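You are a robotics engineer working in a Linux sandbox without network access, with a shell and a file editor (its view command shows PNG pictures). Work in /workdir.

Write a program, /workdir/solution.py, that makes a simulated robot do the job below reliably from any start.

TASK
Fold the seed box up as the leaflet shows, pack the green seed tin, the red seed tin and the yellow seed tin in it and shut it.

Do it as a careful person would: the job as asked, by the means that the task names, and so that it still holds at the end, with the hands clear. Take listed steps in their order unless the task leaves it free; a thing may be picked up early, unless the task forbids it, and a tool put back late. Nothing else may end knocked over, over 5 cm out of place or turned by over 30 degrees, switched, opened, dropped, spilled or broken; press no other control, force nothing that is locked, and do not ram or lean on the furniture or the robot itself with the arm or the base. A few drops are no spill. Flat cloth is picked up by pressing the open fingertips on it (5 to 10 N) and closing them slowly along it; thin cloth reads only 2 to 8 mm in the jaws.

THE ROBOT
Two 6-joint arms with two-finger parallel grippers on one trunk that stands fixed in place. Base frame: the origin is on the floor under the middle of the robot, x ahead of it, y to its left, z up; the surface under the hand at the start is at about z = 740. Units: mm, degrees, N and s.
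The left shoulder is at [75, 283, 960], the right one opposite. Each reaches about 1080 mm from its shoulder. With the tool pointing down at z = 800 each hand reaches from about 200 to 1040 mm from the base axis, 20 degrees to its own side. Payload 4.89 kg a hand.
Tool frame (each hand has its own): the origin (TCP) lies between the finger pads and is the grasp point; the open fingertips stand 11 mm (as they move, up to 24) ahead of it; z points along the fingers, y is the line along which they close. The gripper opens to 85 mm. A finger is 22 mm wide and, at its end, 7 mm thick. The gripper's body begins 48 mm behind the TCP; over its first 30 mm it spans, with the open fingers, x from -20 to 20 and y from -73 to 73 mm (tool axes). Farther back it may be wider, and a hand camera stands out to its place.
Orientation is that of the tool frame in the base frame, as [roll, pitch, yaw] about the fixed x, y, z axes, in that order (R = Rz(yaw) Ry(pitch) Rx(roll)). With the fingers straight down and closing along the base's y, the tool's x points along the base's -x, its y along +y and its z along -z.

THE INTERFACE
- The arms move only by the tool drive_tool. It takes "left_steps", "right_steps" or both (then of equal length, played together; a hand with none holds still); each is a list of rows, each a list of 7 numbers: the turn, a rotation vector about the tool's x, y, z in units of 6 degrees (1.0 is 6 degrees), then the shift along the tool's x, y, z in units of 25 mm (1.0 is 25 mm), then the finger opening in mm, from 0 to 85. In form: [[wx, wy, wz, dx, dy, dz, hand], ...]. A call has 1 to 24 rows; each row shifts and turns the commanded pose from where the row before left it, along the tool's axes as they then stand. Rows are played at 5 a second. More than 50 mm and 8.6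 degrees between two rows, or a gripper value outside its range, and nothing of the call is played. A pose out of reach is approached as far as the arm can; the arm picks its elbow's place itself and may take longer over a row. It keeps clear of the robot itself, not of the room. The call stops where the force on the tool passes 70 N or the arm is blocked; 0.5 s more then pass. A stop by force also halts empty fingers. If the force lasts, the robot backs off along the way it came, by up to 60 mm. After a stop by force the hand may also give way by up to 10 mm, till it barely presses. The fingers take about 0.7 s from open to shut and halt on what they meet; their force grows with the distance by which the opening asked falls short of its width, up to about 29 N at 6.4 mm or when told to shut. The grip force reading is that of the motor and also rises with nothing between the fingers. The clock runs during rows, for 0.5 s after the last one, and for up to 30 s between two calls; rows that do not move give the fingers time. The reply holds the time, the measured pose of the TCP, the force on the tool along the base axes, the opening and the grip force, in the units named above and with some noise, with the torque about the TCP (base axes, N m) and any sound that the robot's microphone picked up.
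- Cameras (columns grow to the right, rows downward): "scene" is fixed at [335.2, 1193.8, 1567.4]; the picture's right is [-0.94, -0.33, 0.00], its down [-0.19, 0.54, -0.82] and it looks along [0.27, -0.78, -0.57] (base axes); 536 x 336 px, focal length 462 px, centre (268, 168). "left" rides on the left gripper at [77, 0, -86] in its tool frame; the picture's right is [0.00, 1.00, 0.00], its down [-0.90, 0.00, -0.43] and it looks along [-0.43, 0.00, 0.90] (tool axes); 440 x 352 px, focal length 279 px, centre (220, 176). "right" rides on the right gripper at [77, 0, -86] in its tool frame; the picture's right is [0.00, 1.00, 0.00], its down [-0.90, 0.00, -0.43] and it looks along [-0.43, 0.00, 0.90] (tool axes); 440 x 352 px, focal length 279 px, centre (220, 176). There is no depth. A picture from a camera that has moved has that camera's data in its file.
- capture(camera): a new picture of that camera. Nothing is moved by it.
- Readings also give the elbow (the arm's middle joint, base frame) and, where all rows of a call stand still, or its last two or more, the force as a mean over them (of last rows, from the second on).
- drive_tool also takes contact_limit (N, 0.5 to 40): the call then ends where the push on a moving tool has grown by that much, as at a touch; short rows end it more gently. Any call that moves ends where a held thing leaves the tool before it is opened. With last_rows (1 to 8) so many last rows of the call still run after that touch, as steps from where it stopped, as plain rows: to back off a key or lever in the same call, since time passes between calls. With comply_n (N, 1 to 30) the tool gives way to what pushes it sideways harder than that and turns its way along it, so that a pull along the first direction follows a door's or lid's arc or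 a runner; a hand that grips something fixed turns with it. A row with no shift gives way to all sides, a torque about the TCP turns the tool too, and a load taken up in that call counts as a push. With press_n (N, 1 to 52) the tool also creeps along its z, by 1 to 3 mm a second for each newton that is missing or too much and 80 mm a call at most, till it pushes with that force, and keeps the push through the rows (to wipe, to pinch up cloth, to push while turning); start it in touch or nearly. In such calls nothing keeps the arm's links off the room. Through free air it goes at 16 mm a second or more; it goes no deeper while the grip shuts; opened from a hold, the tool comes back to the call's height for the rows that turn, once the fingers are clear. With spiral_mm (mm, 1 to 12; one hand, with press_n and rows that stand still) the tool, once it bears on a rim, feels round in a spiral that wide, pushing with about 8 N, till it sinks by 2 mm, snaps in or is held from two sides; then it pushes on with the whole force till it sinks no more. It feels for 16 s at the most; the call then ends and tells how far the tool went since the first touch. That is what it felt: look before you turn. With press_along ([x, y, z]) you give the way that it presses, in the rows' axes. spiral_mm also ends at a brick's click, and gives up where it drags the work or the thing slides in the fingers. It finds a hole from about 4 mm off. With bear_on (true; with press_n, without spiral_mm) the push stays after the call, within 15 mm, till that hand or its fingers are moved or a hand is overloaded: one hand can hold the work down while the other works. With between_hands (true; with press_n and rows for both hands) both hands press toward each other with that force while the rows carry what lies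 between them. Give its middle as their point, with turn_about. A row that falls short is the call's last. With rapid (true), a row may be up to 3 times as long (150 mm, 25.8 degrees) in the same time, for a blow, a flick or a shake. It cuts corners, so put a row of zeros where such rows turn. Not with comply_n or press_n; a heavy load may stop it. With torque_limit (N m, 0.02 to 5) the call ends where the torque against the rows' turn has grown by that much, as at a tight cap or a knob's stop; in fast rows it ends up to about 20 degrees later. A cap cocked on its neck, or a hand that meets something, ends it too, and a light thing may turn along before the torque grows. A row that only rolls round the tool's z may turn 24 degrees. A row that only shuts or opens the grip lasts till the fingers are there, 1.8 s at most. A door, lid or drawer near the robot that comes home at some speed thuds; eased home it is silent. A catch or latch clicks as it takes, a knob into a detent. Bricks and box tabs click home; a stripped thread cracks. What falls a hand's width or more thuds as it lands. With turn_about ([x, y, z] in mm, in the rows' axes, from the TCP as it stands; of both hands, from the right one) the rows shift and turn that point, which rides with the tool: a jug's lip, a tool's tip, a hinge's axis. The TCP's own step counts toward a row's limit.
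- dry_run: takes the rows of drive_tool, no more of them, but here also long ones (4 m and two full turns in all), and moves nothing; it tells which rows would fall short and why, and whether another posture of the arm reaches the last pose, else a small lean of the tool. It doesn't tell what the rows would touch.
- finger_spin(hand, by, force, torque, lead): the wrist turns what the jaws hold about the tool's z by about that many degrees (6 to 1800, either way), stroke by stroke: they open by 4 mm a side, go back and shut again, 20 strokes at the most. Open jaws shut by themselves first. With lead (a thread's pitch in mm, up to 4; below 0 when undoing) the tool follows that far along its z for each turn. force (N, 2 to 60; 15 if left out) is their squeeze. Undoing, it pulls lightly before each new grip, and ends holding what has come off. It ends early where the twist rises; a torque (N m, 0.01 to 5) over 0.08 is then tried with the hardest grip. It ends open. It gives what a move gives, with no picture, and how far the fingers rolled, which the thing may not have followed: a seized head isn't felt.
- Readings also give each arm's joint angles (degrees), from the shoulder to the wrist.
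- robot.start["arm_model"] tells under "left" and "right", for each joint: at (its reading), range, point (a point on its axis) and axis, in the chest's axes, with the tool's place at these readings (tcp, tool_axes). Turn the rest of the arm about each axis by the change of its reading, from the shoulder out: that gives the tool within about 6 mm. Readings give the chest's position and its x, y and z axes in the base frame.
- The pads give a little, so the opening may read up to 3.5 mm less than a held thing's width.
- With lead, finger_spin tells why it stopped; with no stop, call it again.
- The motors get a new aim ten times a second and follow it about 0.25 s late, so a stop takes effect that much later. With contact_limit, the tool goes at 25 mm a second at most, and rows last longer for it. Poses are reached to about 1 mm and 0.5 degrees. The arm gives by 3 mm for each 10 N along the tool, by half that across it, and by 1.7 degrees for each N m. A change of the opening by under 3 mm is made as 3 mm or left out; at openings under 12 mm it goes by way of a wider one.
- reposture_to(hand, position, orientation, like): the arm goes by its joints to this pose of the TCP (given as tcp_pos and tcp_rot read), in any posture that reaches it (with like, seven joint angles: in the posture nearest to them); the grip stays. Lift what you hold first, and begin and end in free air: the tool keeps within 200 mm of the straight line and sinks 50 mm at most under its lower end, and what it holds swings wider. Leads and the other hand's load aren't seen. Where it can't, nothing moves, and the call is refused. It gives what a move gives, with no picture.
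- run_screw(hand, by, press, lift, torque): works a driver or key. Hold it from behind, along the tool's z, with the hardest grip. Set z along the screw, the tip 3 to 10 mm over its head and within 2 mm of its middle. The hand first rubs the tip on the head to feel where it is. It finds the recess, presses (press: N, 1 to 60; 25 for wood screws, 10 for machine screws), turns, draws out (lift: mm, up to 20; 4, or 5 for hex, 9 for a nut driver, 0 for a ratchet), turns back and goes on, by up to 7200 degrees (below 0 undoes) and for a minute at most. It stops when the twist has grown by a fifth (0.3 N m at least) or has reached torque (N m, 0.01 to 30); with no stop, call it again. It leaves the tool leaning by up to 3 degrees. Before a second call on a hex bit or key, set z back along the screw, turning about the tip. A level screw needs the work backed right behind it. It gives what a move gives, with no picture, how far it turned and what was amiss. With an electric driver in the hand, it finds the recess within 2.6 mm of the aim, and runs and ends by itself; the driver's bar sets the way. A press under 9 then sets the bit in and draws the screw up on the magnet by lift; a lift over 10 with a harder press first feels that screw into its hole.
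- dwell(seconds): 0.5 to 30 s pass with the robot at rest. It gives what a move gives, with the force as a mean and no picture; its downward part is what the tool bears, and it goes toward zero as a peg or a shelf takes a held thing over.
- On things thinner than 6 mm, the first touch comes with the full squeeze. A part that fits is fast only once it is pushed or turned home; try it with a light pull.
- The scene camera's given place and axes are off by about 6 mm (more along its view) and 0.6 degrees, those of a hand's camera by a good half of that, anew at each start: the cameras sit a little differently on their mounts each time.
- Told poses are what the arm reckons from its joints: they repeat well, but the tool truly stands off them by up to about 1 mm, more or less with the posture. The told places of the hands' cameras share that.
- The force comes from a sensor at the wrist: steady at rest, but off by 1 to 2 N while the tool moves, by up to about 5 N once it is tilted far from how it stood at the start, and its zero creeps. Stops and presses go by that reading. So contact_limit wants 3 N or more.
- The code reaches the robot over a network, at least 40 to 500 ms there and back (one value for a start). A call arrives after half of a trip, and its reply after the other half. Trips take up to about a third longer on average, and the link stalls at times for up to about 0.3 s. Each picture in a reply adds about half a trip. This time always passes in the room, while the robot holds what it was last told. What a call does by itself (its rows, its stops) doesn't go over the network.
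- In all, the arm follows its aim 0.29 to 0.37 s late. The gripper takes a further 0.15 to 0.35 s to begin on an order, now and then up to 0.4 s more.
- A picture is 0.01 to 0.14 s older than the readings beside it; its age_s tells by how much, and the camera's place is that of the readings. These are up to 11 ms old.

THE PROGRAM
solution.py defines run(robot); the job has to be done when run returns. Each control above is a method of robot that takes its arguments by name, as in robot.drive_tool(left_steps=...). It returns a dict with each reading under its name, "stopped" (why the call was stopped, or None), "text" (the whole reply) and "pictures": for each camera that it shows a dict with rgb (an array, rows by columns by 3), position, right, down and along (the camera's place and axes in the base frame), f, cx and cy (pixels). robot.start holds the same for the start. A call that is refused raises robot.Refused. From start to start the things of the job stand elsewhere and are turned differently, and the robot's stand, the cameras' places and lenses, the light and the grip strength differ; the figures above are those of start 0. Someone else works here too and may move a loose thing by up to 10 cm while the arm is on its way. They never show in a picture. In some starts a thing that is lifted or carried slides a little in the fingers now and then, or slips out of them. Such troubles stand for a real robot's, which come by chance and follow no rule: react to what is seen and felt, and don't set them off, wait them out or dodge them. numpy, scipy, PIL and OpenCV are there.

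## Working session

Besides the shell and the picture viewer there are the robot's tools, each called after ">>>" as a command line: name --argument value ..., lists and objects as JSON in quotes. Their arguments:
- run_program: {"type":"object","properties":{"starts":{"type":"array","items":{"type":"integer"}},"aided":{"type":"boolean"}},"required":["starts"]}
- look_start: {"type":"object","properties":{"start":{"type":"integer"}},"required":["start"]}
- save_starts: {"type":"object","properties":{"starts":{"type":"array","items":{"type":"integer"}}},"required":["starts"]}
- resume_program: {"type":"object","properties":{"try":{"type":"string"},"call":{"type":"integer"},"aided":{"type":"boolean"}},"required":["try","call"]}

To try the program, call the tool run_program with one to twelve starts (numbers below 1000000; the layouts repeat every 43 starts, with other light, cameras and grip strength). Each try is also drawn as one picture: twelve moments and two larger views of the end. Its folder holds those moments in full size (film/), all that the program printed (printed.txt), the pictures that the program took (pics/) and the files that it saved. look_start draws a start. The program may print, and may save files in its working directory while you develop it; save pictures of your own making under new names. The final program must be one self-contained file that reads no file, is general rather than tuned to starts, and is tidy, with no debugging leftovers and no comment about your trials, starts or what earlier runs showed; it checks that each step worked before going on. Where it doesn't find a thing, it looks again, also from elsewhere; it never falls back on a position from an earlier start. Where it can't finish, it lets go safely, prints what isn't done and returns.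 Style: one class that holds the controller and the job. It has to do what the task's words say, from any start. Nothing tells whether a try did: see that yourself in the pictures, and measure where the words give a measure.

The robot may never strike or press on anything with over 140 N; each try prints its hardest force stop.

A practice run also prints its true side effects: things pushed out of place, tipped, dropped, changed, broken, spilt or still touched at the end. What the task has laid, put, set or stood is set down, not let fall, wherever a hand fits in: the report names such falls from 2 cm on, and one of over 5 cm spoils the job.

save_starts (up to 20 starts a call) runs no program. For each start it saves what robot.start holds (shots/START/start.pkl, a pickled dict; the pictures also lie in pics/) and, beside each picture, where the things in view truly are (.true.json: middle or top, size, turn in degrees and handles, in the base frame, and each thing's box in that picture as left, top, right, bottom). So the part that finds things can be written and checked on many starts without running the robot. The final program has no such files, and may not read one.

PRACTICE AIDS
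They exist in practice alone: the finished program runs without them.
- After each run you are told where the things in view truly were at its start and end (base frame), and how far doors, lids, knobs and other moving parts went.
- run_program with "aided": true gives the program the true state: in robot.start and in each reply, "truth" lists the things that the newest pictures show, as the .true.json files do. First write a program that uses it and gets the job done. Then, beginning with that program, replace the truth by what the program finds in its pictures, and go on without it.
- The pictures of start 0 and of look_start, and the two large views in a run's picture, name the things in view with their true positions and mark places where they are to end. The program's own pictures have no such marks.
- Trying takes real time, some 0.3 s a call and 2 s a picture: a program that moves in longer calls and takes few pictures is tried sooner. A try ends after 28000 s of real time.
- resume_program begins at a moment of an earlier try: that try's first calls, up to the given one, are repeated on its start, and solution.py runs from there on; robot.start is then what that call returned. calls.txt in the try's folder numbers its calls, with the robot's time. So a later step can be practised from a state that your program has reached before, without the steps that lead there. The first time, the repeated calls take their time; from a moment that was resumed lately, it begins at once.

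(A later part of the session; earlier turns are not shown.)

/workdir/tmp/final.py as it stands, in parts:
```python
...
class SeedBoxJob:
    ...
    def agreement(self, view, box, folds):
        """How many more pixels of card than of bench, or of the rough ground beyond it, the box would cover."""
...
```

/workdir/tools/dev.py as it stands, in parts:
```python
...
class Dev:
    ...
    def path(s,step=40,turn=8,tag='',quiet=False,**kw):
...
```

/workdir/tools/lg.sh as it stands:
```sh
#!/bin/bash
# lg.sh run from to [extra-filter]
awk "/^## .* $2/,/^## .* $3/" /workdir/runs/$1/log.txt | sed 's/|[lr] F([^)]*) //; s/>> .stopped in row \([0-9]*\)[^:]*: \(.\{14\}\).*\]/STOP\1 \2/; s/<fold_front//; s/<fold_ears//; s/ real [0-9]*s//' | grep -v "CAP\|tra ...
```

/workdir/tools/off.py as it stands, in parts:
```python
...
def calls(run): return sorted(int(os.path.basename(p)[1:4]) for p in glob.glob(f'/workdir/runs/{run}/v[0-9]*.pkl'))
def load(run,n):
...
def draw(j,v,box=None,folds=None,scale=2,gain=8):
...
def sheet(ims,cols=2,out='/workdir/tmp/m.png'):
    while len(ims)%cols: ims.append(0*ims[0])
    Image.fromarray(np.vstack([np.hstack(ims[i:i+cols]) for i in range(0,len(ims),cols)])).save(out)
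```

```bash
cd /workdir; cat runs/037_start3/log.txt | sed 's/|[lr] F([^)]*) //' | grep -v "CAP\|tin .*whole" | cut -c1-190
```

```text
## 168 fold_back_wall real 0s
## 168 raise_back_wall real 0s
169 401 release<travel |l5 (1.3,38.2,21.1) w0.0 e(-0.0,-0.3,3.2) 
170 404 travel<pin |l10 (-40.4,258,227) w85.2 e(-0.5,-2.0,1.8) 
171 408 travel<pin |r8 (28.8,30.4,59.3) w0.0 
172 411 land<pin conta=6 |r7 (31.1,30.4,8.9) w0.0 
173 413 press<bear_down press=30 |r6 (30.3,29.3,2.8) w0.0 e(0.3,-0.8,-3.6) F(1.4,4.9,29.9) 
174 414 travel<look |l2 (-40.8,260,225) w85.2 
      fit (612,230,-0.6) m124 s0.93 err(-0.5,0.7,-0.4) NBE=98 FBE=97
176 419 travel<raise_back_wall |l16 (-154,221,-31.2) w0.0 
177 421 raise_back_wall<fold_back_wall conta=6 |l7 (-129,222,-31.0) w0.0 e(-5.1,0.2,0.4) F(-3.5,0.0,0.9) >> "stopped in row 7 (left hand): the force ['stopped in row 7 (left hand): the force
178 425 raise_back_wall<fold_back_wall |l18 (-125,87.3,117) w0.0 e(-1.1,1.5,0.0) BW=91 L=11 LLW=4 BOX(613.5,229.5,-1.7)
179 428 raise_back_wall<fold_back_wall |l10 (-158,219,26.8) w0.0 BW=30 LLW=2
180 434 travel<look |l22 (-40.7,260,225) w85.2 
      likeliest 1 [30]
      fit (613,228,-1.7) m115 s0.91 err(-0.2,-1.0,-0.1) BW=30 NBE=98 FBE=97
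   == raise_back_wall() -> True
## 181 fold_lid_flaps real 52s
## 181 lay_lid_down real 52s
182 438 travel<lay_lid_down |l12 (0.7,154,66.9) w0.0 L=-1
183 440 lay_lid_down<fold_lid_flaps |l9 (-0.2,182,8.4) w0.0 BW=5 L=-2
184 444 press<bear_down press=15 |l15 (-0.8,182,1.5) w0.0 e(-0.6,0.7,-4.7) F(0.2,-2.7,16.7) BW=0 L=-0
185 446 release<travel |l4 (0.8,183,17.5) w0.0 e(0.6,1.2,1.7) BW=2
186 449 travel<look |l7 (-41.2,260,224) w85.2  BOX(612.4,229.1,-1.5)
      fit (612,229,-1.5) m125 s0.91 err(-0.0,0.1,-0.0) BW=2 NBE=98 FBE=97
   == lay_lid_down() -> True
## 187 fold_wing_near real 81s
188 451 travel<pin |l3 (-39.7,320,225) w85.2 
189 453 release<travel |r5 (28.9,31.3,17.0) w0.0 
190 455 travel<pin |r8 (-0.1,185,60.4) w0.0 
191 458 land<pin conta=6 |r7 (-0.3,185,8.1) w0.0 
192 460 press<bear_down press=42 |r6 (-1.2,184,2.2) w0.0 e(-1.2,-1.7,-4.2) F(1.7,4.2,37.4)  tilt2
      fit (615,229,-0.4) m90 s0.87 err(2.0,-0.4,0.9) NBE=98 FBE=97
194 464 travel<catch_edge |l8 (-153,236,11.8) w0.0  tilt2
195 465 catch_edge<swing |l2 (-151,236,0.4) w0.0  tilt2
196 467 press<catch_edge press=6 |l6 (-147,236,0.7) w0.0 e(4.4,0.4,-0.0)  tilt2
197 469 press<catch_edge press=20 |l6 (-142,236,-0.5) w0.0 e(4.3,0.3,-1.2) F(-17.8,4.0,0.3)  tilt2
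198 472 press<swing press=20 |l13 (-131,235,25.9) w0.0 e(-3.0,-0.0,0.0) F(-16.3,0.7,3.9) LLW=39 BOX(613.0,228.0,-2.0) tilt2
199 476 swing<fold_wing |l12 (-72.9,236,15.5) w0.0 e(-0.4,0.6,2.5) F(-1.5,-0.2,4.6) LLW=152 tilt2
200 477 swing<fold_wing |l1 (-72.2,236,12.8) w0.0 e(-0.1,1.4,2.4) F(-0.7,-0.8,4.7) LLW=158 tilt2
201 478 swing<fold_wing |l1 (-72.4,236,12.3) w0.0 e(-0.1,1.8,1.7) F(-1.5,1.3,4.2)  tilt2
202 480 press<bear_down press=9 |l5 (-73.9,235,7.8) w0.0 F(0.3,-0.4,5.3) LLW=167 tilt2
203 481 release<back_off |l3 (-72.7,234,23.3) w0.0 e(-2.0,0.3,-0.8) F(-3.1,-0.5,0.0) LLW=141 tilt2
204 483 back_off<fold_wing |l5 (-127,235,33.8) w0.0 LLW=93 tilt2
205 486 travel<look |l8 (-38.7,320,225) w85.2  tilt2
      fit (614,227,-1.6) m137 s0.86 err(0.8,-0.4,0.4) NW=93 NBE=98 FBE=97
   == fold_wing('near',) -> True
## 206 fold_wing_far real 154s
207 489 travel<catch_edge |l10 (153,235,12.1) w0.0  tilt2
208 490 catch_edge<swing |l2 (151,236,0.5) w0.0  tilt2
209 492 press<catch_edge press=6 |l6 (147,236,1.7) w0.0 e(-4.5,0.8,1.0) F(6.8,-1.4,-0.7) RLW=2 tilt2
210 495 press<catch_edge press=20 |l6 (144,237,2.5) w0.0 e(-1.1,1.5,1.8) F(17.0,0.4,-0.3)  BOX(612.4,227.6,-1.4) tilt2
211 498 press<swing press=20 |l13 (130,238,30.4) w0.0 e(-0.1,2.2,4.5) F(13.1,0.0,7.1) RLW=45 BOX(611.9,227.5,-1.1) tilt2
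212 501 swing<fold_wing |l12 (71.9,237,15.2) w0.0 e(-0.6,1.4,2.2) F(-1.9,0.4,4.4) RLW=156 tilt2
213 502 swing<fold_wing |l1 (72.3,236,13.1) w0.0 e(-0.8,2.1,2.4) F(-1.4,2.3,4.0) RLW=159 tilt2
214 503 swing<fold_wing |l1 (72.3,236,13.1) w0.0 e(-1.1,2.7,2.5) F(-1.3,2.2,3.8)  tilt2
215 505 press<bear_down press=9 |l5 (71.4,235,6.3) w0.0 e(-1.7,1.6,-2.3) F(-0.9,-0.5,4.4) RLW=172 tilt2
216 507 release<back_off |l3 (73.1,234,21.6) w0.0 e(-1.7,0.5,-1.5) RLW=145 tilt2
217 509 back_off<fold_wing |l5 (128,235,33.1) w0.0 RLW=95 tilt2
218 511 travel<look |l9 (-40.1,319,226) w85.2  tilt2
      likeliest 2 [105]
      fit (612,227,-0.9) m144 s0.91 err(0.2,-0.5,0.2) NW=93 NBE=98 FW=100 FBE=97
   == fold_wing('far',) -> True
## 219 fold_flap real 206s
220 516 travel<catch_edge |l15 (-0.7,379,10.0) w0.0  tilt2
221 517 catch_edge<swing |l2 (-0.2,377,-1.1) w0.0  tilt2
222 519 press<catch_edge press=6 |l6 (0.1,370,-1.0) w0.0 e(0.0,-7.0,-0.0) F(0.5,6.5,-1.5)  tilt2
223 521 press<catch_edge press=20 |l6 (0.5,369,-0.4) w0.0 F(-0.6,19.4,-0.7)  tilt2
224 525 press<swing press=20 |l13 (0.7,357,29.7) w0.0 e(0.7,2.2,4.0) F(-0.2,12.6,6.7) LF=47 tilt2
225 527 swing<fold_flap |l7 (0.6,324,33.6) w0.0 F(0.7,3.5,-0.8) LF=96 tilt2
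226 528 swing<fold_flap |l1 (0.5,324,33.7) w0.0  tilt2
227 529 swing<fold_flap |l1 (0.5,324,33.7) w0.0 e(1.7,-1.0,0.6)  tilt2
228 531 back_off<fold_flap |l5 (0.3,370,14.0) w0.0 LF=52 tilt2
229 535 travel<look |l15 (-39.1,319,225) w85.2  tilt2
      fit (613,227,-0.8) m144 s0.92 err(0.8,-0.5,0.4) F=49 NW=93 NBE=98 FW=100 FBE=97
   == fold_flap() -> True
## 230 lift_lid real 246s
231 537 travel<pin |l3 (-40.0,260,226) w85.2  tilt2
232 539 release<travel |r6 (1.1,187,12.6) w0.0 e(-1.0,-1.8,-8.1) 
233 542 travel<pin |r9 (29.6,29.3,59.8) w0.0 
234 545 land<pin conta=6 |r7 (30.5,30.0,7.2) w0.0 
235 547 press<bear_down press=30 |r6 (30.2,29.8,2.4) w0.0 e(0.2,-0.3,-3.9) F(1.4,4.9,30.1) 
      fit (612,227,-1.3) m185 s0.93 err(-0.4,-0.7,0.0) F=51 NW=92 NBE=98 FW=97 FBE=97
237 552 travel<lift_lid |l16 (-91.6,236,11.3) w40.4 L=-2
238 553 lift_lid<fold_lid_flaps |l3 (-91.4,235,11.8) w2.8 LLW=90
239 557 lift_lid<fold_lid_flaps |l15 (-91.6,81.9,144) w2.8 e(-0.1,0.7,-1.5) F(1.0,4.1,-8.6) BW=90 L=1
240 561 lift_lid<fold_lid_flaps |r F(1.1,1.5,30.5) 
241 563 lift_lid<fold_lid_flaps |l7 (-92.0,190,104) w2.8 BW=43 L=-1
242 565 lift_lid<fold_lid_flaps |l3 (-91.1,191,106) w40.0 BW=35
243 566 lift_lid<fold_lid_flaps |l2 (-92.0,188,186) w40.0 
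244 571 travel<look |l18 (-40.6,260,225) w84.8 
      fit (612,225,-1.4) m161 s0.97 err(-0.8,-1.5,-0.3) BW=34 F=51 NW=92 NBE=98 FW=97 FBE=97
   == lift_lid() -> True
246 574 travel<fold_lid_flaps |l7 (-0.8,370,270) w0.0 
```

View /workdir/runs/037_start3/film.png

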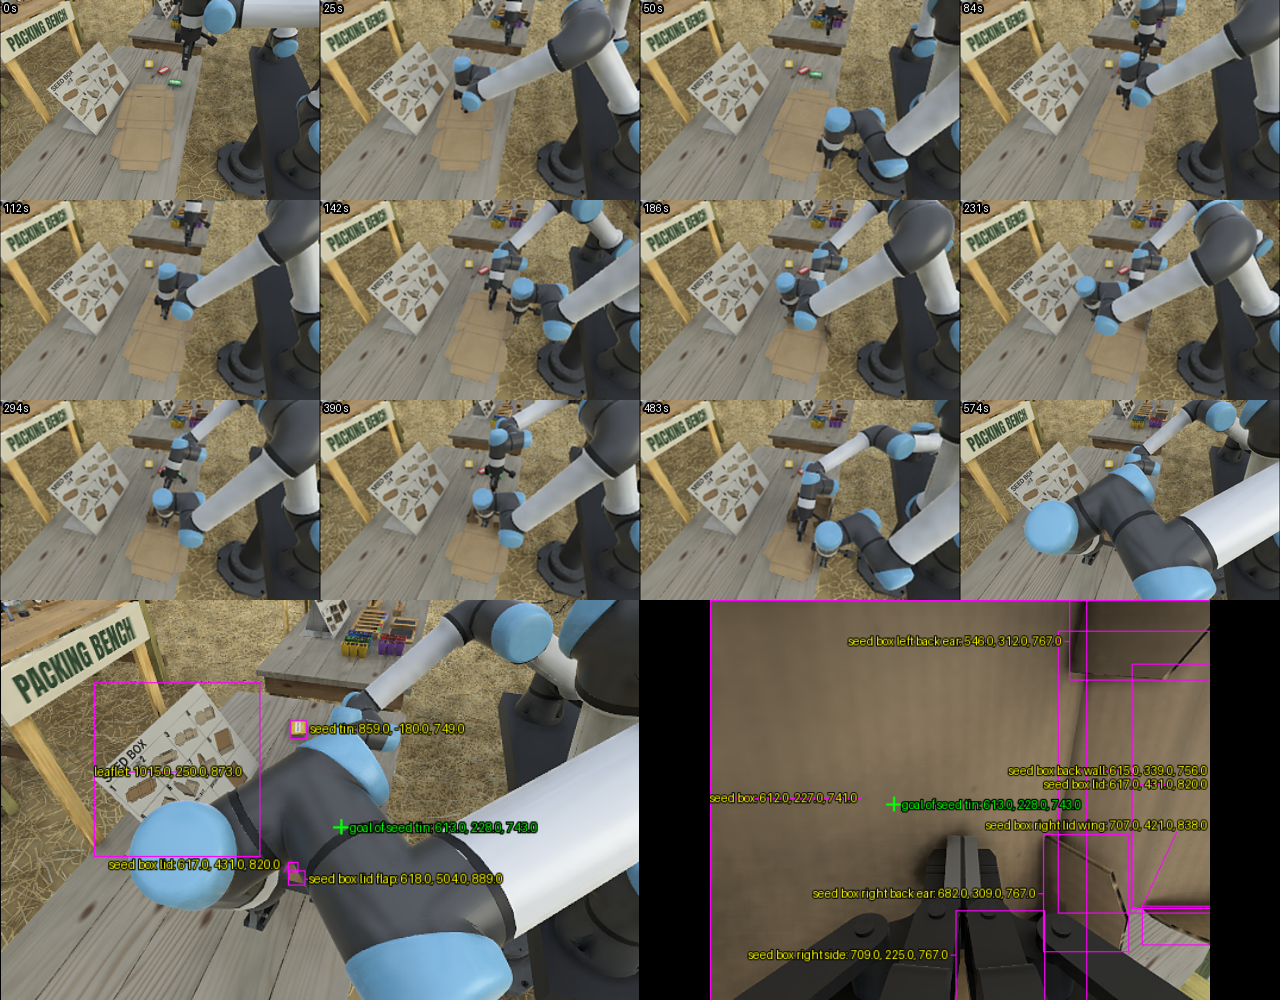

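```bash
cd /workdir; tools/lg.sh 036_start4 fold_lid_flaps fold_flap | head -60
```

```text
## 182 fold_lid_flaps
## 182 fold_wing_near
183 408 release<travel |l5 (0.4,37.5,20.7) w0.0 e(-0.1,-0.8,3.1) 
186 418 land<pin conta=6 |r7 (0.3,185,8.8) w0.0 
187 420 press<bear_down press=42 |r6 (0.1,184,2.2) w0.0 e(0.0,-1.0,-4.2) F(3.8,7.6,37.5) 
      fit (707,154,1.3) m97 s0.96 err(-1.0,0.5,-0.1) NBE=98 FBE=100
191 426 catch_edge<swing |l2 (-151,235,0.7) w0.0 
192 428 press<catch_edge press=6 |l6 (-146,235,0.6) w0.0 e(5.4,-0.2,-0.1) F(-7.5,-1.0,1.0) 
193 430 press<catch_edge press=20 |l6 (-144,235,0.3) w0.0 F(-19.5,1.1,4.5)  BOX(707.5,152.7,1.1)
194 434 press<swing press=20 |l13 (-133,235,26.5) w0.0 e(-3.6,-0.2,0.6) F(-16.2,1.0,6.6) LLW=38 BOX(707.5,151.8,0.6)
195 437 swing<fold_wing |l12 (-72.6,235,15.4) w0.0 e(-0.1,-0.0,2.4) F(1.0,-0.1,5.5) LLW=154
196 438 swing<fold_wing |l1 (-72.1,235,13.3) w0.0 e(0.3,0.0,2.8) F(1.5,0.1,5.3) LLW=158
197 439 swing<fold_wing |l1 (-72.6,235,12.9) w0.0 e(0.2,0.1,2.7) F(1.4,-0.4,4.8) 
198 440 press<bear_down press=9 |l5 (-73.7,235,8.8) w0.0 F(1.2,0.1,5.2) LLW=166
199 442 release<back_off |l3 (-72.6,235,24.7) w0.0 e(-1.6,0.2,-0.4) LLW=141
200 444 back_off<fold_wing |l5 (-127,235,34.2) w0.0 LLW=92
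      likeliest 5 [60]
      fit (706,152,0.8) m189 s0.98 err(-1.4,0.7,0.2) NW=-2074 NBE=98 FBE=100
   == fold_wing('near',) -> False
## 202 fold_wing_near
204 450 catch_edge<swing |l2 (-151,235,0.1) w0.0 
205 452 press<catch_edge press=6 |l6 (-141,235,-0.2) w0.0 e(10.2,-0.1,-0.9) 
206 454 press<catch_edge press=20 |l6 (-114,235,-0.2) w0.0 e(27.3,-0.1,-0.9) F(-18.9,0.5,3.8) 
207 455 catch_edge<swing |l2 (-122,235,19.9) w0.0 
      likeliest 1 [-45]
      fit (706,153,0.7) m193 s0.98 err(-1.4,0.8,0.1) NW=1707 NBE=98 FBE=100
   == fold_wing('near',) -> True
## 209 fold_wing_far
211 462 catch_edge<swing |l2 (150,236,0.5) w0.0 
212 464 press<catch_edge press=6 |l6 (147,236,0.5) w0.0 e(-4.3,0.7,-0.2) F(5.4,-0.4,0.6) 
213 466 press<catch_edge press=20 |l6 (145,237,2.3) w0.0 e(-0.9,1.6,1.6) F(15.7,1.1,0.7) RLW=3 BOX(706.7,151.7,1.1)
214 470 press<swing press=20 |l13 (132,237,28.8) w0.0 e(0.5,1.9,2.9) F(14.2,1.3,5.4) RLW=42
215 473 swing<fold_wing |l12 (72.6,236,14.7) w0.0 e(0.0,0.7,1.7) F(0.9,-0.9,5.8) RLW=156
216 474 swing<fold_wing |l1 (72.3,236,12.6) w0.0 F(0.0,0.7,5.4) RLW=160
217 475 swing<fold_wing |l1 (72.5,235,12.7) w0.0 F(1.7,2.0,4.0) 
218 477 press<bear_down press=9 |l5 (71.3,235,7.5) w0.0 e(-1.0,0.5,-2.1) F(-0.7,0.7,4.6) RLW=170
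219 478 release<back_off |l3 (74.2,234,24.7) w0.0 RLW=141
220 480 back_off<fold_wing |l5 (127,235,33.7) w0.0 RLW=94
      fit (705,152,1.3) m139 s0.99 err(-1.4,0.4,-0.1) NW=1709 NBE=98 FW=94 FBE=100
   == fold_wing('far',) -> True
## 222 fold_flap
```

```bash
cd /workdir; for s in 2 8; do awk '/^## .* pack /,/^## .* shut /' runs/036_start$s/log.txt | sed 's/|[lr] F([^)]*) //; s/>> .stopped in row \([0-9]*\)[^:]*: \(.\{14\}\).*\]/STOP\1 \2/' | grep -v "CAP\|fit (" | cut -c1-130 | grep -v "travel<look \|release<" ; done | head -150
```

```text
## 229 pack real 1047s
      tin green (653,-136) -40 (88.1,56.7) whole err(0.5,0.8) 0
      tin red (817,-195) -66 (84.6,57.3) whole err(-0.8,3.7) -0
      tin yellow (1012,-66.6) -29 (89.8,56.2) whole err(0.2,0.4) 0
## 232 pack_next real 1054s
233 521 travel<look_at_tin |r8 (-63.2,-275,100) w85.3 
      tin green (652,-136) -40 (85.8,55.5) whole err(0.2,0.7) -0
235 523 take_tin<pack_next |r2 (-63.1,-275,36.1) w78.3 
236 525 take_tin<pack_next conta=6 |r4 (-63.3,-275,11.1) w78.3 
237 527 take_tin<pack_next |r3 (-63.5,-275,4.7) w53.9 
238 530 carry_tin<pack_next |r11 (-0.4,48.2,68.4) w53.9 e(-0.4,0.1,-1.6) 
239 534 set_down<carry_tin conta=6 |r13 (-0.6,48.0,7.8) w53.9 STOP13 the for ['stop 
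240 535 carry_tin<pack_next |r3 (-0.6,48.0,10.0) w63.5 
241 536 carry_tin<pack_next |r2 (-0.4,48.2,84.1) w63.5 
      tin green (710,190) 1 (86.6,57.1) whole err(1.3,2.0) 0
      tin red (817,-195) -66 (84.4,57.0) whole err(-1.0,4.0) -0
      tin yellow (1012,-65.2) -27 (89.0,55.2) whole err(0.2,1.8) 2
      tin green (710,190) 1 (86.6,57.1) whole err(1.3,2.0) 0
   == pack_next() -> False
## 243 pack_next real 1087s
244 543 travel<look_at_tin |r16 (101,-337,99) w85.3 
      tin red (819,-199) -66 (85.4,55.4) whole err(0.8,-0.3) 0
246 544 take_tin<pack_next |r2 (101,-342,36.6) w78.3 
247 546 take_tin<pack_next conta=6 |r4 (100,-342,11.4) w78.3 
248 549 take_tin<pack_next |r3 (100,-342,5.1) w53.9 
249 552 carry_tin<pack_next |r11 (35.8,-26.8,68.5) w53.9 e(-2.1,0.2,-1.5) 
250 555 set_down<carry_tin conta=6 |r13 (36.2,-27.2,7.9) w53.9 e(-1.8,-0.2,0.4) 
251 557 carry_tin<pack_next |r3 (36.1,-27.3,8.4) w63.5 e(-1.9,-0.3,-1.3) 
252 558 carry_tin<pack_next |r2 (35.7,-27.5,84.7) w63.5 e(-2.3,-0.5,-1.6) 
      tin green (711,190) 1 (87.4,57.2) whole err(1.8,1.7) 0
      tin red (748,115) -88 (88.5,57.1) whole err(1.4,1.1) 1
      tin yellow (1012,-65.4) -26 (89.1,55.9) whole err(0.3,1.6) 3
      tin red (748,115) -88 (88.5,57.1) whole err(1.4,1.1) 1
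      tin green (711,190) 1 (87.4,57.2) whole err(1.8,1.7) 0
   == pack_next() -> False
## 254 pack_next real 1122s
255 565 travel<look_at_tin |r10 (230,-234,92.1) w85.3 
      tin yellow (1009,-67.8) -28 (87.0,60.2) whole err(-3.1,-0.8) 1
257 567 travel<slide_tin |r3 (275,-221,39.8) w0.0 
258 568 land<slide_tin conta=6 |r4 (292,-215,25.6) w0.0 e(-0.0,-0.0,3.0) F(-2.0,1.3,4.2) 
259 570 press<bear_down press=8 |r6 (292,-215,25.6) w0.0 e(0.3,0.1,4.8) F(-1.7,1.5,8.9) 
260 574 press<slide_tin press=8 |r13 (164,-222,25.7) w0.0 e(2.2,-0.4,4.5) F(2.8,1.0,7.1) 
262 577 travel<look_at_tin |r7 (133,-233,116) w85.3 
      tin yellow (886,-75.9) -29 (85.6,56.4) whole err(0.4,0.1) 0
   == pack_next() -> False
## 263 pack_next real 1146s
264 579 travel<look_at_tin |r2 (138,-233,116) w85.3 
      tin yellow (886,-75.8) -29 (85.4,56.4) whole err(0.2,0.2) 0
266 581 travel<slide_tin |r3 (163,-223,46.4) w0.0 
267 583 land<slide_tin conta=6 |r4 (170,-220,23.7) w0.0 
268 585 press<bear_down press=8 |r6 (171,-220,21.7) w0.0 F(0.6,1.3,7.3) 
269 586 press<slide_tin press=8 |r3 (164,-220,21.7) w0.0 e(1.1,0.5,3.8) F(2.2,0.9,6.5) 
271 590 travel<look_at_tin |r4 (133,-233,117) w85.3 
      tin yellow (880,-77.1) -29 (85.3,56.5) whole err(-0.4,-0.1) -0
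   == pack_next() -> False
## 272 pack_next real 1166s
273 592 travel<look_at_tin |r8 (166,-220,98.8) w85.3 
      tin yellow (880,-76.2) -29 (84.3,55.1) whole err(-0.3,0.8) 0
275 594 take_tin<pack_next |r2 (166,-219,36.6) w78.3 
276 596 take_tin<pack_next conta=6 |r4 (166,-219,12.1) w78.3 
277 598 take_tin<pack_next |r3 (166,-219,5.8) w53.9 
278 603 carry_tin<pack_next |r20 (-38.3,-26.9,70.0) w53.9 
279 606 set_down<carry_tin conta=6 |r13 (-37.7,-27.3,8.6) w53.9 e(0.3,-0.3,2.6) STOP13 the for ['stop 
280 608 carry_tin<pack_next |r3 (-37.7,-27.3,10.9) w63.5 
281 609 carry_tin<pack_next |r2 (-38.2,-27.3,84.7) w63.5 
      tin green (711,189) 1 (87.1,57.3) whole err(1.6,1.5) 0
      tin red (749,115) -89 (88.3,57.1) whole err(2.2,0.9) 0
      tin yellow (673,113) -89 (85.7,54.7) whole err(1.2,0.4) 0
      tin red (749,115) -89 (88.3,57.1) whole err(2.2,0.9) 0
      tin yellow (673,113) -89 (85.7,54.7) whole err(1.2,0.4) 0
      tin green (711,189) 1 (87.1,57.3) whole err(1.6,1.5) 0
   == pack_next() -> True
## 283 shut real 1202s
## 220 pack real 1067s
## 223 pack_next real 1076s
224 498 travel<look_at_tin |r10 (65.1,-367,98.2) w84.7 
      tin green (671,-135) 26 (85.6,55.5) whole err(0.5,0.2) -1
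226 500 take_tin<pack_next |r2 (66.4,-367,37.0) w78.0 
227 501 take_tin<pack_next conta=6 |r4 (66.0,-367,17.5) w78.0 e(-0.6,0.4,6.0) STOP4 the forc ['sto 
228 504 take_tin<pack_next |r3 (66.1,-367,17.5) w78.0 
   == pack_next() -> False
## 228 pack_next real 1090s
229 505 travel<look_at_tin |r4 (66.8,-367,121) w84.7 
      tin green (671,-79.4) 29 (86.7,55.7) whole err(-0.1,0.6) -0
   == pack_next() -> False
## 230 pack_next real 1093s
231 507 travel<look_at_tin |r3 (65.6,-312,122) w84.7 
      tin green (671,-79.6) 29 (86.1,55.7) whole err(0.0,0.4) -0
233 509 travel<slide_tin |r2 (67.0,-312,78.3) w0.0 
234 512 land<slide_tin conta=6 |r7 (65.7,-312,23.8) w0.0 
235 514 press<bear_down press=8 |r6 (65.2,-313,17.4) w0.0 e(-0.8,-0.3,-4.6) F(-0.5,0.2,8.1) 
236 515 press<slide_tin press=8 |r3 (65.8,-312,17.7) w0.0 e(-0.5,0.1,4.3) F(-2.7,-1.6,9.5) 
238 519 travel<look_at_tin |r4 (67.9,-311,122) w85.3 
      tin green (672,-79.0) 29 (86.4,55.6) whole err(0.6,-0.0) -0
   == pack_next() -> False
## 239 pack_next real 1114s
240 520 travel<look_at_tin |r2 (67.1,-312,99) w85.3 
      tin green (672,-79.1) 29 (85.6,55.7) whole err(0.5,-0.1) -0
242 521 take_tin<pack_next |r2 (66.9,-312,36.5) w78.3 
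243 523 take_tin<pack_next conta=6 |r4 (66.7,-312,11.7) w78.3 
244 525 take_tin<pack_next |r3 (66.7,-312,5.2) w53.9 
245 528 carry_tin<pack_next |r13 (0.7,48.3,69.2) w53.9 
246 532 set_down<carry_tin conta=6 |r13 (0.9,48.3,8.5) w53.9 e(1.0,0.3,1.7) STOP13 the for ['stop 
247 534 carry_tin<pack_next |r3 (0.8,48.3,10.7) w63.5 
248 535 carry_tin<pack_next |r2 (0.4,47.9,84.6) w63.5 
      tin green (614,283) -1 (86.0,56.2) whole err(1.8,0.8) 0
      tin green (614,283) -1 (86.0,56.2) whole err(1.8,0.8) 0
   == pack_next() -> False
## 250 pack_next real 1146s
251 541 travel<look_at_tin |r14 (101,-527,98.9) w85.3 
      tin red (702,-291) 56 (85.3,55.5) whole err(0.8,-0.0) -1
253 542 take_tin<pack_next |r2 (102,-523,37.3) w78.3 
254 544 take_tin<pack_next conta=6 |r4 (102,-523,12.4) w78.3 
255 546 take_tin<pack_next |r3 (102,-524,6.2) w53.9 F(-0.6,-0.9,3.1) 
256 550 carry_tin<pack_next |r16 (38.3,-27.7,68.0) w53.9 e(0.3,-0.6,-2.0) 
257 554 set_down<carry_tin conta=6 |r13 (38.7,-27.7,9.3) w53.9 STOP13 the for ['stop 
258 555 carry_tin<pack_next |r3 (38.6,-27.7,11.5) w63.5 
259 556 carry_tin<pack_next |r2 (38.8,-27.6,84.9) w63.5 
      tin green (614,283) -1 (87.2,56.4) whole err(1.7,0.9) 0
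      tin red (650,206) 89 (87.9,57.1) whole err(2.3,0.2) -0
      tin green (614,283) -1 (87.2,56.4) whole err(1.7,0.9) 0
      tin red (650,206) 89 (87.9,57.1) whole err(2.3,0.2) -0
   == pack_next() -> False
## 261 pack_next real 1184s
262 564 travel<look_at_tin |r14 (285,-393,90.7) w85.3 
      tin yellow (958,-141) -88 (84.7,63.4) part err(-2.8,-0.3) -1
264 566 travel<slide_tin |r3 (334,-375,40.1) w0.0 
265 567 land<slide_tin conta=6 |r4 (351,-369,25.6) w0.0 e(-0.4,-0.0,3.0) F(-2.7,-0.6,3.2) 
266 569 press<bear_down press=8 |r6 (351,-369,25.6) w0.0 e(-0.2,0.1,4.8) F(-3.5,-1.3,8.7) 
267 573 press<slide_tin press=8 |r17 (176,-383,25.6) w0.0 e(1.5,-0.1,4.2) F(1.3,-0.7,8.3) 
269 577 travel<look_at_tin |r7 (151,-392,118) w85.3 
      tin yellow (787,-150) -87 (84.9,56.5) whole err(-0.3,0.0) -0
   == pack_next() -> False
## 270 pack_next real 1215s
271 580 travel<look_at_tin |r11 (184,-380,99) w85.3 
      tin yellow (788,-150) -88 (85.3,54.5) whole err(0.9,-0.1) -1
273 582 take_tin<pack_next |r2 (185,-380,36.6) w78.3 
274 583 take_tin<pack_next conta=6 |r4 (185,-380,11.4) w78.3 
275 586 take_tin<pack_next |r3 (185,-380,5.1) w53.6 
276 589 carry_tin<pack_next |r13 (-38.1,-27.0,70.8) w53.6 
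277 593 set_down<carry_tin conta=6 |r13 (-38.2,-26.6,8.0) w53.6 e(-0.1,0.4,2.9) STOP13 the for ['stop 
278 594 carry_tin<pack_next |r3 (-38.2,-26.6,10.3) w63.5 
279 596 carry_tin<pack_next |r2 (-38.1,-26.9,85.9) w63.5 
      tin green (614,283) -1 (87.4,56.3) whole err(1.9,1.2) 0
      tin red (650,206) 89 (87.8,57.1) whole err(2.3,0.4) -0
      tin yellow (573,208) 89 (85.6,55.5) whole err(1.6,1.1) -0
      tin green (614,283) -1 (87.4,56.3) whole err(1.9,1.2) 0
      tin red (650,206) 89 (87.8,57.1) whole err(2.3,0.4) -0
      tin yellow (573,208) 89 (85.6,55.5) whole err(1.6,1.1) -0
   == pack_next() -> True
```

```bash
cd /workdir; cat src/c_vision.py; cat tools/off.py
```

```text
    # ---------------------------------------------------------------- pictures

    def snap(self, hand):
        """A hand camera's picture as colours relative to the bench, with the robot masked out."""
        picture = self.call("capture", camera=hand)["pictures"][hand]
        logs = np.log(cv2.GaussianBlur(picture["rgb"].astype(np.float32), (0, 0), 0.8) + 4)
        red, green, blue = logs.transpose(2, 0, 1)
        view = SimpleNamespace(
            hand=hand, origin=picture["position"] - self.height_errors[hand] * Z, f=picture["f"],
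            axes=np.column_stack([picture[k] for k in ("right", "down", "along")]),
            centre=vec(picture["cx"], picture["cy"]) - 0.5,
            warm=red - blue, tint=green - (red + blue) / 2, light=logs.mean(axis=2))
        covered = np.zeros(red.shape, np.uint8)
        for name in HANDS:
            balls = self.robot_balls(name, with_arm=name != hand)
            pixels, depths = self.project(view, balls[:, :3])
            for pixel, depth, radius in zip(pixels, depths, balls[:, 3]):
                if depth > radius + 10:
                    size = view.f * (radius + (2 if name == hand else 6)) / np.sqrt(depth ** 2 - radius ** 2)
                    cv2.circle(covered, tuple(int(c) for c in pixel), int(size) + 1, 1, -1)
        dark = view.light < np.percentile(view.light, 80) - 1.1
        view.clear = (covered == 0) & (cv2.dilate(dark.astype(np.uint8), np.ones((3, 3))) == 0)
        if hand not in self.bench_colour:
            self.bench_colour[hand] = self.palest_colour(view)
        view.warm -= self.bench_colour[hand][0]
        view.tint -= self.bench_colour[hand][1]
        view.clear_card = view.clear & (abs(view.tint - 0.15 * np.maximum(view.warm, 0)) < 0.12)
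        return view

    @staticmethod
    def palest_colour(view):
        """The bench's colour: the strongest of the colours that are cooler than card and straw."""
        warm, tint = view.warm[view.clear], view.tint[view.clear]
        levels = np.percentile(warm, 8) + np.arange(-0.02, 0.15, 0.01)
        level = max(levels, key=lambda x: np.count_nonzero(abs(warm - x) < 0.03))
        near = abs(warm - level) < 0.05
        return float(np.median(warm[near])), float(np.median(tint[near]))

    def camera(self, view, mount=None):
        mount = self.mounts[view.hand] if mount is None else mount
        return view.origin + view.axes @ mount[:3], view.axes @ about(mount[3:], 1)

    def project(self, view, points, mount=None):
        origin, axes = self.camera(view, mount)
        local = (points - origin) @ axes
        return view.centre + view.f * local[..., :2] / np.maximum(local[..., 2:], 1), local[..., 2]

    def unproject(self, view, pixels, height):
        origin, axes = self.camera(view)
        rays = np.concatenate([(pixels - view.centre) / view.f, np.ones_like(pixels[..., :1])], -1) @ axes.T
        return origin + rays * (self.bench + height - origin[2]) / np.minimum(rays[..., 2:], -0.05)

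    @staticmethod
    def sample(picture, pixels):
        pixels = pixels.astype(np.float32)
        return cv2.remap(picture.astype(np.float32, copy=False), pixels[..., 0], pixels[..., 1], cv2.INTER_LINEAR)

    @staticmethod
    def cardness(view):
        """1 where the picture shows card, -1 where it shows the bench, 0 where it doesn't tell."""
        return np.clip(3 * (2 * view.warm / CARD_WARMTH - 1), -1, 1) * view.clear_card

    def plan_view(self, view, picture, corner, shape, cell):
        """A picture laid flat on the bench: rows run along the base's x, columns along its y."""
        rows, columns = np.indices(shape)
        points = np.dstack([corner[0] + cell * rows, corner[1] + cell * columns, np.full(shape, self.bench)])
        return self.sample(picture, self.project(view, points)[0])

    def on_bench(self, points, margin):
        return (points[..., 0] > self.bench_front + margin) & (points[..., 1] > self.bench_end + margin)

    def find_bench(self, views):
        """Finds the bench's front edge and its right-hand end, where its grey gives way to the ground."""
        corner, shape, cell = (330, -760), (300, 680), 2
        plans = [self.plan_view(v, -self.cardness(v), corner, shape, cell) for v in views]
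        grey = np.clip(sum(plans), -1, 1).astype(np.float32)
        rise = cv2.blur(grey, (1, 7))
        rise = np.minimum(rise[8:], -rise[:-8]).clip(0).sum(axis=1)
        front = int(np.argmax(rise)) + 4
        behind = cv2.blur(grey[front + 5:front + 130, :300], (7, 1))
        ends = np.minimum(behind[:, 8:], -behind[:, :-8]).clip(0).sum(axis=0)
        if rise.max() < 60 or ends.max() < 30:
            return False
        self.bench_front = corner[0] + cell * front
        self.bench_end = corner[1] + cell * (int(np.argmax(ends)) + 4)
        return True

    # ---------------------------------------------------------------- finding the box

    def place_panels(self, box, folds):
        """Each panel's turn and shift from its flat outline into the base frame."""
        placed = {"floor": (about(Z, box[2]), vec(box[0], box[1], self.bench))}
        for name, (parent, crease, outward, _) in PANELS.items():
            if parent:
                turn, shift = placed[parent]
                pivot = vec(*crease, CARD / 2)
                fold = about((outward[1], -outward[0], 0), folds[name])
                placed[name] = (turn @ fold, turn @ (pivot - fold @ pivot) + shift)
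        return placed

    def silhouette(self, placed, to_pixels, shape):
        mask = np.zeros(shape, np.uint8)
        for name, (turn, shift) in placed.items():
            corners = np.array([(u, v, z) for u, v in PANELS[name][3] for z in (0, CARD)]) @ turn.T + shift
            hull = cv2.convexHull(np.round(to_pixels(corners).clip(-9000, 9000) * 8).astype(np.int32))
            cv2.fillConvexPoly(mask, hull, 1, shift=3)
        return mask

    def seen_outline(self, view, placed, mount=None, zoom=1):
        shape = zoom * np.array(view.warm.shape)
        return self.silhouette(placed, lambda points: zoom * self.project(view, points, mount)[0], shape)

    def search_box(self, views, turns, reach):
        """Coarse pose of the box: its outline is slid and turned over the pictures laid flat."""
        cell, half = 4, 105
        span = half + int(reach / cell)
        corner = self.box[:2] - cell * span
        rows, columns = np.indices((2 * span + 1,) * 2)
        inside = self.on_bench(np.dstack([corner[0] + cell * rows, corner[1] + cell * columns]), 4)
        plans = [self.plan_view(v, self.cardness(v), corner, inside.shape, cell) * inside for v in views]
        best = (-np.inf, self.box)
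        for turn in turns:
            placed = self.place_panels(self.box + turn * Z, self.folds)
            score = 0
            for view, plan in zip(views, plans):
                def flat(points):
                    cast = self.unproject(view, self.project(view, points)[0], 0)
                    cast = np.where(points[:, 2:] < self.bench + 2 * CARD, points, cast)
                    return ((cast[:, :2] - self.box[:2]) / cell + half)[:, ::-1]
                mask = self.silhouette(placed, flat, (2 * half + 1,) * 2)
                pattern = 2.0 * mask - cv2.dilate(mask, np.ones((13, 13)))
                score = score + cv2.matchTemplate(plan, pattern.astype(np.float32), cv2.TM_CCORR)
            if score.max() > best[0]:
                spot = np.unravel_index(score.argmax(), score.shape)
                best = (score.max(), vec(*(corner + cell * (np.array(spot) + half)), self.box[2] + turn))
        return best[1]

    def trace_edges(self, view, placed, reach, mount=None):
        """Looks across the model's outline, up to reach pixels, for the step from card to bench."""
        mask = self.seen_outline(view, placed, mount, zoom=4)
        names, spots, pixels, normals = [], [], [], []
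        for name, (turn, shift) in placed.items():
            outline = np.array([(u, v, 0) for u, v in PANELS[name][3]], float)
            for start, end in zip(outline, np.roll(outline, -1, axis=0)):
                count = int(np.linalg.norm(end - start) / 5)
                if count < 3:
                    continue
                line = np.linspace(start, end, count + 1)[1:-1]
                faces = np.stack([line, line + CARD * Z])
                seen = self.project(view, faces @ turn.T + shift, mount)[0]
                run = seen[0, -1] - seen[0, 0]
                if np.linalg.norm(run) < count - 2:
                    continue
                for normal in (unit((run[1], -run[0])), unit((-run[1], run[0]))):
                    outer = int((seen[1] - seen[0]).mean(axis=0) @ normal > 0)
                    names += [name] * len(line)
                    spots.append(faces[outer])
                    pixels.append(seen[outer])
                    normals.append(np.tile(normal, (len(line), 1)))
        names, spots, pixels, normals = np.array(names), np.vstack(spots), np.vstack(pixels), np.vstack(normals)
        probes = pixels[:, None] + normals[:, None] * vec(-4, 0, 0.6, 2.5, 4, 7)[:, None]
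        keep = self.sample(mask, 4 * probes[:, 2:]).max(axis=1) < 0.5
        keep &= self.sample(view.clear_card, probes).min(axis=1) > 0.99
        keep &= self.on_bench(self.unproject(view, probes[:, -1], 0), 4)
        if not keep.any():
            return None
        names, spots, pixels, normals = names[keep], spots[keep], pixels[keep], normals[keep]
        offsets = np.arange(-reach - 4, reach + 4.1, 0.5)
        rays = pixels[:, None] + normals[:, None] * offsets[:, None]
        warm = self.sample(view.warm, rays)
        blocked = 1 - self.sample(view.clear_card, rays)
        level = cv2.blur(warm, (5, 1))
        inner, outer = level[:, 2:-14], level[:, 14:-2]
        slope = warm[:, 6:-10] - warm[:, 10:-6]
        valid = (inner - outer > 0.12) & (outer < 0.7 * CARD_WARMTH) & (cv2.blur(blocked, (17, 1))[:, 8:-8] < 0.01)
        score = np.where(valid, slope * (1 - 0.3 * abs(offsets[8:-8]) / reach), 0)
        peak = score.argmax(axis=1)[:, None]
        window = peak + 8 + np.arange(-4, 5)
        weight = np.take_along_axis(-np.gradient(warm, axis=1), window, axis=1).clip(1e-4) ** 2
        offset = (weight * offsets[window]).sum(axis=1) / weight.sum(axis=1) + EDGE_BLEED
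        found = score.max(axis=1) > 0.04
        return SimpleNamespace(view=view, tried=len(found), names=names[found], spots=spots[found],
                               normals=normals[found], pixels=(pixels + normals * offset[:, None])[found])

    def fit_box(self, views, box, hinges=None, mounts=(), reaches=(12, 6, 3), traces=None):
        """Fits the box's pose, hinges (name: how far it may be off) and cameras' mounts to the outline seen.

        The outline is traced anew for each reach; traces that are given serve for the first."""
        hinges = hinges or {}
        first = np.concatenate([box, [self.folds[h] for h in hinges]] + [np.zeros(6)] * len(mounts))
        spread = np.concatenate([[20, 20, 6] if mounts else [1.5, 1.5, 0.6], list(hinges.values())]
                                + [[5] * 3 + [0.5] * 3] * len(mounts))

        def unpack(x):
            folds = {**self.folds, **dict(zip(hinges, x[3:]))}
            return folds, {**self.mounts, **dict(zip(mounts, x[3 + len(hinges):].reshape(-1, 6)))}

        def misses(x, traces):
            folds, cameras = unpack(x)
            placed = self.place_panels(x[:3], folds)
            result = []
            for trace in traces:
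                points = np.empty_like(trace.spots)
                for name, (turn, shift) in placed.items():
                    part = trace.names == name
                    points[part] = trace.spots[part] @ turn.T + shift
                pixels = self.project(trace.view, points, cameras[trace.view.hand])[0]
                result.append(((pixels - trace.pixels) * trace.normals).sum(axis=1))
            return np.concatenate(result + [(x - first) / spread])

        x = first
        for index, reach in enumerate(reaches):
            folds, cameras = unpack(x)
            if index or not traces:
                placed = self.place_panels(x[:3], folds)
                traces = [t for t in (self.trace_edges(v, placed, reach, cameras[v.hand]) for v in views) if t]
            x = least_squares(misses, x, args=(traces,), loss="cauchy", f_scale=reach / 4,
                              x_scale=spread, max_nfev=20).x
        matched = int(np.count_nonzero(abs(misses(x, traces)[:-len(x)]) < 1.5))
        share = matched / max(1, sum(t.tried for t in traces))
        folds, cameras = unpack(x)
        return SimpleNamespace(box=x[:3], folds=folds, mounts=cameras, traces=traces, matched=matched, share=share,
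                               good=matched >= 35 and share > 0.6)

    def agreement(self, view, box, folds):
        """How many more pixels of card than of bench, or of the rough ground beyond it, the box would cover."""
        rows, columns = np.indices(view.warm.shape)
        ground = self.unproject(view, np.dstack([columns, rows]).astype(float), 0)
        variance = cv2.blur(view.light ** 2, (5, 5)) - cv2.blur(view.light, (5, 5)) ** 2
        smoothness = np.clip(2 - np.sqrt(cv2.erode(variance, np.ones((5, 5))).clip(0)) / 0.012, -1, 1)
        evidence = self.cardness(view) * self.on_bench(ground, 4)
        evidence += 0.5 * np.minimum(smoothness, self.cardness(view)) * ~self.on_bench(ground, -8) * view.clear
        return (evidence * self.seen_outline(view, self.place_panels(box, folds))).sum()

    def likeliest(self, view, options):
        """The folds among options that explain the picture best; on a tie, the earliest."""
        if len(options) == 1:
            return options[0]
        scores = np.array([self.agreement(view, self.box, {**self.folds, **option}) for option in options])
        return options[int(np.argmax(scores > scores.max() - 120))]

    # ---------------------------------------------------------------- finding the tins

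    def find_tin(self, view, colour):
        """Middle and turn of the tin of that colour; whole tells that all of its top was seen."""
        warm, tint = view.warm, view.tint
        paint = {"green": (tint > 0.2) & (warm < 0.15),
                 "red": (tint < -0.15) & (warm > 0.3),
                 "yellow": (tint > 0.19) & (warm > 0.6) & (view.light > np.median(view.light) - 0.45)}[colour]
        paint &= view.light > np.percentile(view.light, 80) - 1.5
        paint = cv2.morphologyEx(paint.astype(np.uint8), cv2.MORPH_OPEN, np.ones((3, 3)))
        count, labels = cv2.connectedComponents(cv2.dilate(paint, np.ones((7, 7))))
        best = None
        for label in range(1, count):
            pixels = np.argwhere((labels == label) & (paint > 0))[:, ::-1].astype(np.float32)
            if len(pixels) < 40:
                continue
            hull = cv2.convexHull(pixels)[:, 0].astype(float)
            flat = self.unproject(view, hull, TIN[2] - 2)[:, :2].astype(np.float32)
            middle, sides, turn = cv2.minAreaRect(flat)
            length, width = max(sides), min(sides)
            error = abs(length - TIN[0]) + abs(width - TIN[1])
            if not self.on_bench(np.array(middle), 0) or length > 115 or width > 80 or length < 35:
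                continue
            if best is None or error < best.error:
                best = SimpleNamespace(colour=colour, at=np.array(middle), error=error, size=(length, width),
                                       turn=wrap(turn + 90 * (sides[1] > sides[0]), 180),
                                       whole=abs(length - TIN[0]) < 7 and abs(width - TIN[1]) < 8)
        return best
"""offline access to the views of a dev run"""
import sys, glob, pickle, json, os
sys.path.insert(0,'/workdir/tools')
import numpy as np, cv2
from PIL import Image
from boxm import true_frame
np.set_printoptions(precision=2,suppress=True,linewidth=200)
G={}; exec(compile(open('/workdir/tmp/final.py').read(),'solution.py','exec'),G); Job=G['SeedBoxJob']
def calls(run): return sorted(int(os.path.basename(p)[1:4]) for p in glob.glob(f'/workdir/runs/{run}/v[0-9]*.pkl'))
def load(run,n):
    d=pickle.load(open(f'/workdir/runs/{run}/v{n:03d}.pkl','rb')); h=d['hand']
    C=calls(run); p=sorted(glob.glob(f'/workdir/runs/{run}/pics/*.json'))[C.index(n)-len(C)][:-5]; pic=json.load(open(p+'.json')); pic['rgb']=np.array(Image.open(p+'.png').convert('RGB'))
    j=Job.__new__(Job); j.__dict__.update(d['state']); j.call=lambda *a,**k:{'pictures':{h:pic}}
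    v=j.snap(h); v.rgb=pic['rgb']; v.where=d['where']; v.n=n; v.ttins=d['ttins']; v.truth=d['truth']
    try: v.tb=np.array(true_frame(d['truth']))
    except Exception: v.tb=None
    ren=lambda k:k.replace('left','near').replace('right','far').replace('lid wing','wing').replace('lid flap','flap')
    v.tf={ren(k):x['now'] for k,x in d['truth'].items() if 'now' in x}
    return j,v
def draw(j,v,box=None,folds=None,scale=2,gain=8):
    box=j.box if box is None else box; folds=j.folds if folds is None else folds
    im=cv2.resize(v.rgb,None,fx=scale,fy=scale,interpolation=cv2.INTER_CUBIC); placed=j.place_panels(box,folds)
    m=cv2.resize((~v.clear).astype(np.uint8),None,fx=scale,fy=scale,interpolation=cv2.INTER_NEAREST)>0; im[m]=im[m]*0.7+np.array([0,0,50])
    P=lambda p:tuple(int(round(c)) for c in (np.clip(p,-5e3,5e3)+0.5)*scale-0.5)
    for name,(R,t) in placed.items():
        pts=np.array([(u,w,3) for u,w in G['PANELS'][name][3]])@R.T+t; px,dep=j.project(v,pts)
        if dep.min()>20:
            for a,b in zip(px,np.roll(px,-1,0)): cv2.line(im,P(a),P(b),(0,255,255),1)
    tr=j.trace_edges(v,placed,6)
    if tr:
        for nm,sp,nr,px in zip(tr.names,tr.spots,tr.normals,tr.pixels):
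            R,t=placed[nm]; q=j.project(v,R@sp+t)[0]; r=(px-q)@nr
            cv2.line(im,P(q),P(q+nr*r*gain),(255,0,0),1); cv2.circle(im,P(px),1,(255,255,0),-1)
    cv2.putText(im,f'{v.n} {v.hand} {v.where}',(4,14),0,0.5,(255,255,0),1)
    return im
def sheet(ims,cols=2,out='/workdir/tmp/m.png'):
    while len(ims)%cols: ims.append(0*ims[0])
    Image.fromarray(np.vstack([np.hstack(ims[i:i+cols]) for i in range(0,len(ims),cols)])).save(out)
```

```bash
cd /workdir; cat > tmp/q1.py <<'E'
import sys; sys.path.insert(0,'tools')
from off import *
run='036_start4'; C=calls(run); print([c for c in C if 195<c<225])
ims=[]
for n in [c for c in C if 195<c<225]:
    j,v=load(run,n)
    print(n,v.where,{k:round(x) for k,x in v.tf.items() if 'wing' in k})
    base={**j.folds,'near wing':92}
    print([(a,int(j.agreement(v,j.box,{**base,'near wing':a}))) for a in range(0,121,15)])
    ims.append(draw(j,v,folds=base))
sheet(ims[:2])
E
python3 tmp/q1.py
```

```text
[202, 209, 222]
202 look<look_on {'near wing': 92, 'far wing': 0}
[(0, 30281), (15, 30285), (30, 30376), (45, 30435), (60, 30493), (75, 30289), (90, 30402), (105, 30402), (120, 30402)]
209 look<look_on {'near wing': 92, 'far wing': 0}
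[(0, 31332), (15, 31323), (30, 31396), (45, 31497), (60, 31584), (75, 31207), (90, 31215), (105, 31215), (120, 31215)]
222 look<look_on {'near wing': 92, 'far wing': 94}
[(0, 30778), (15, 30786), (30, 30838), (45, 30877), (60, 30916), (75, 30576), (90, 29720), (105, 29720), (120, 29720)]
```

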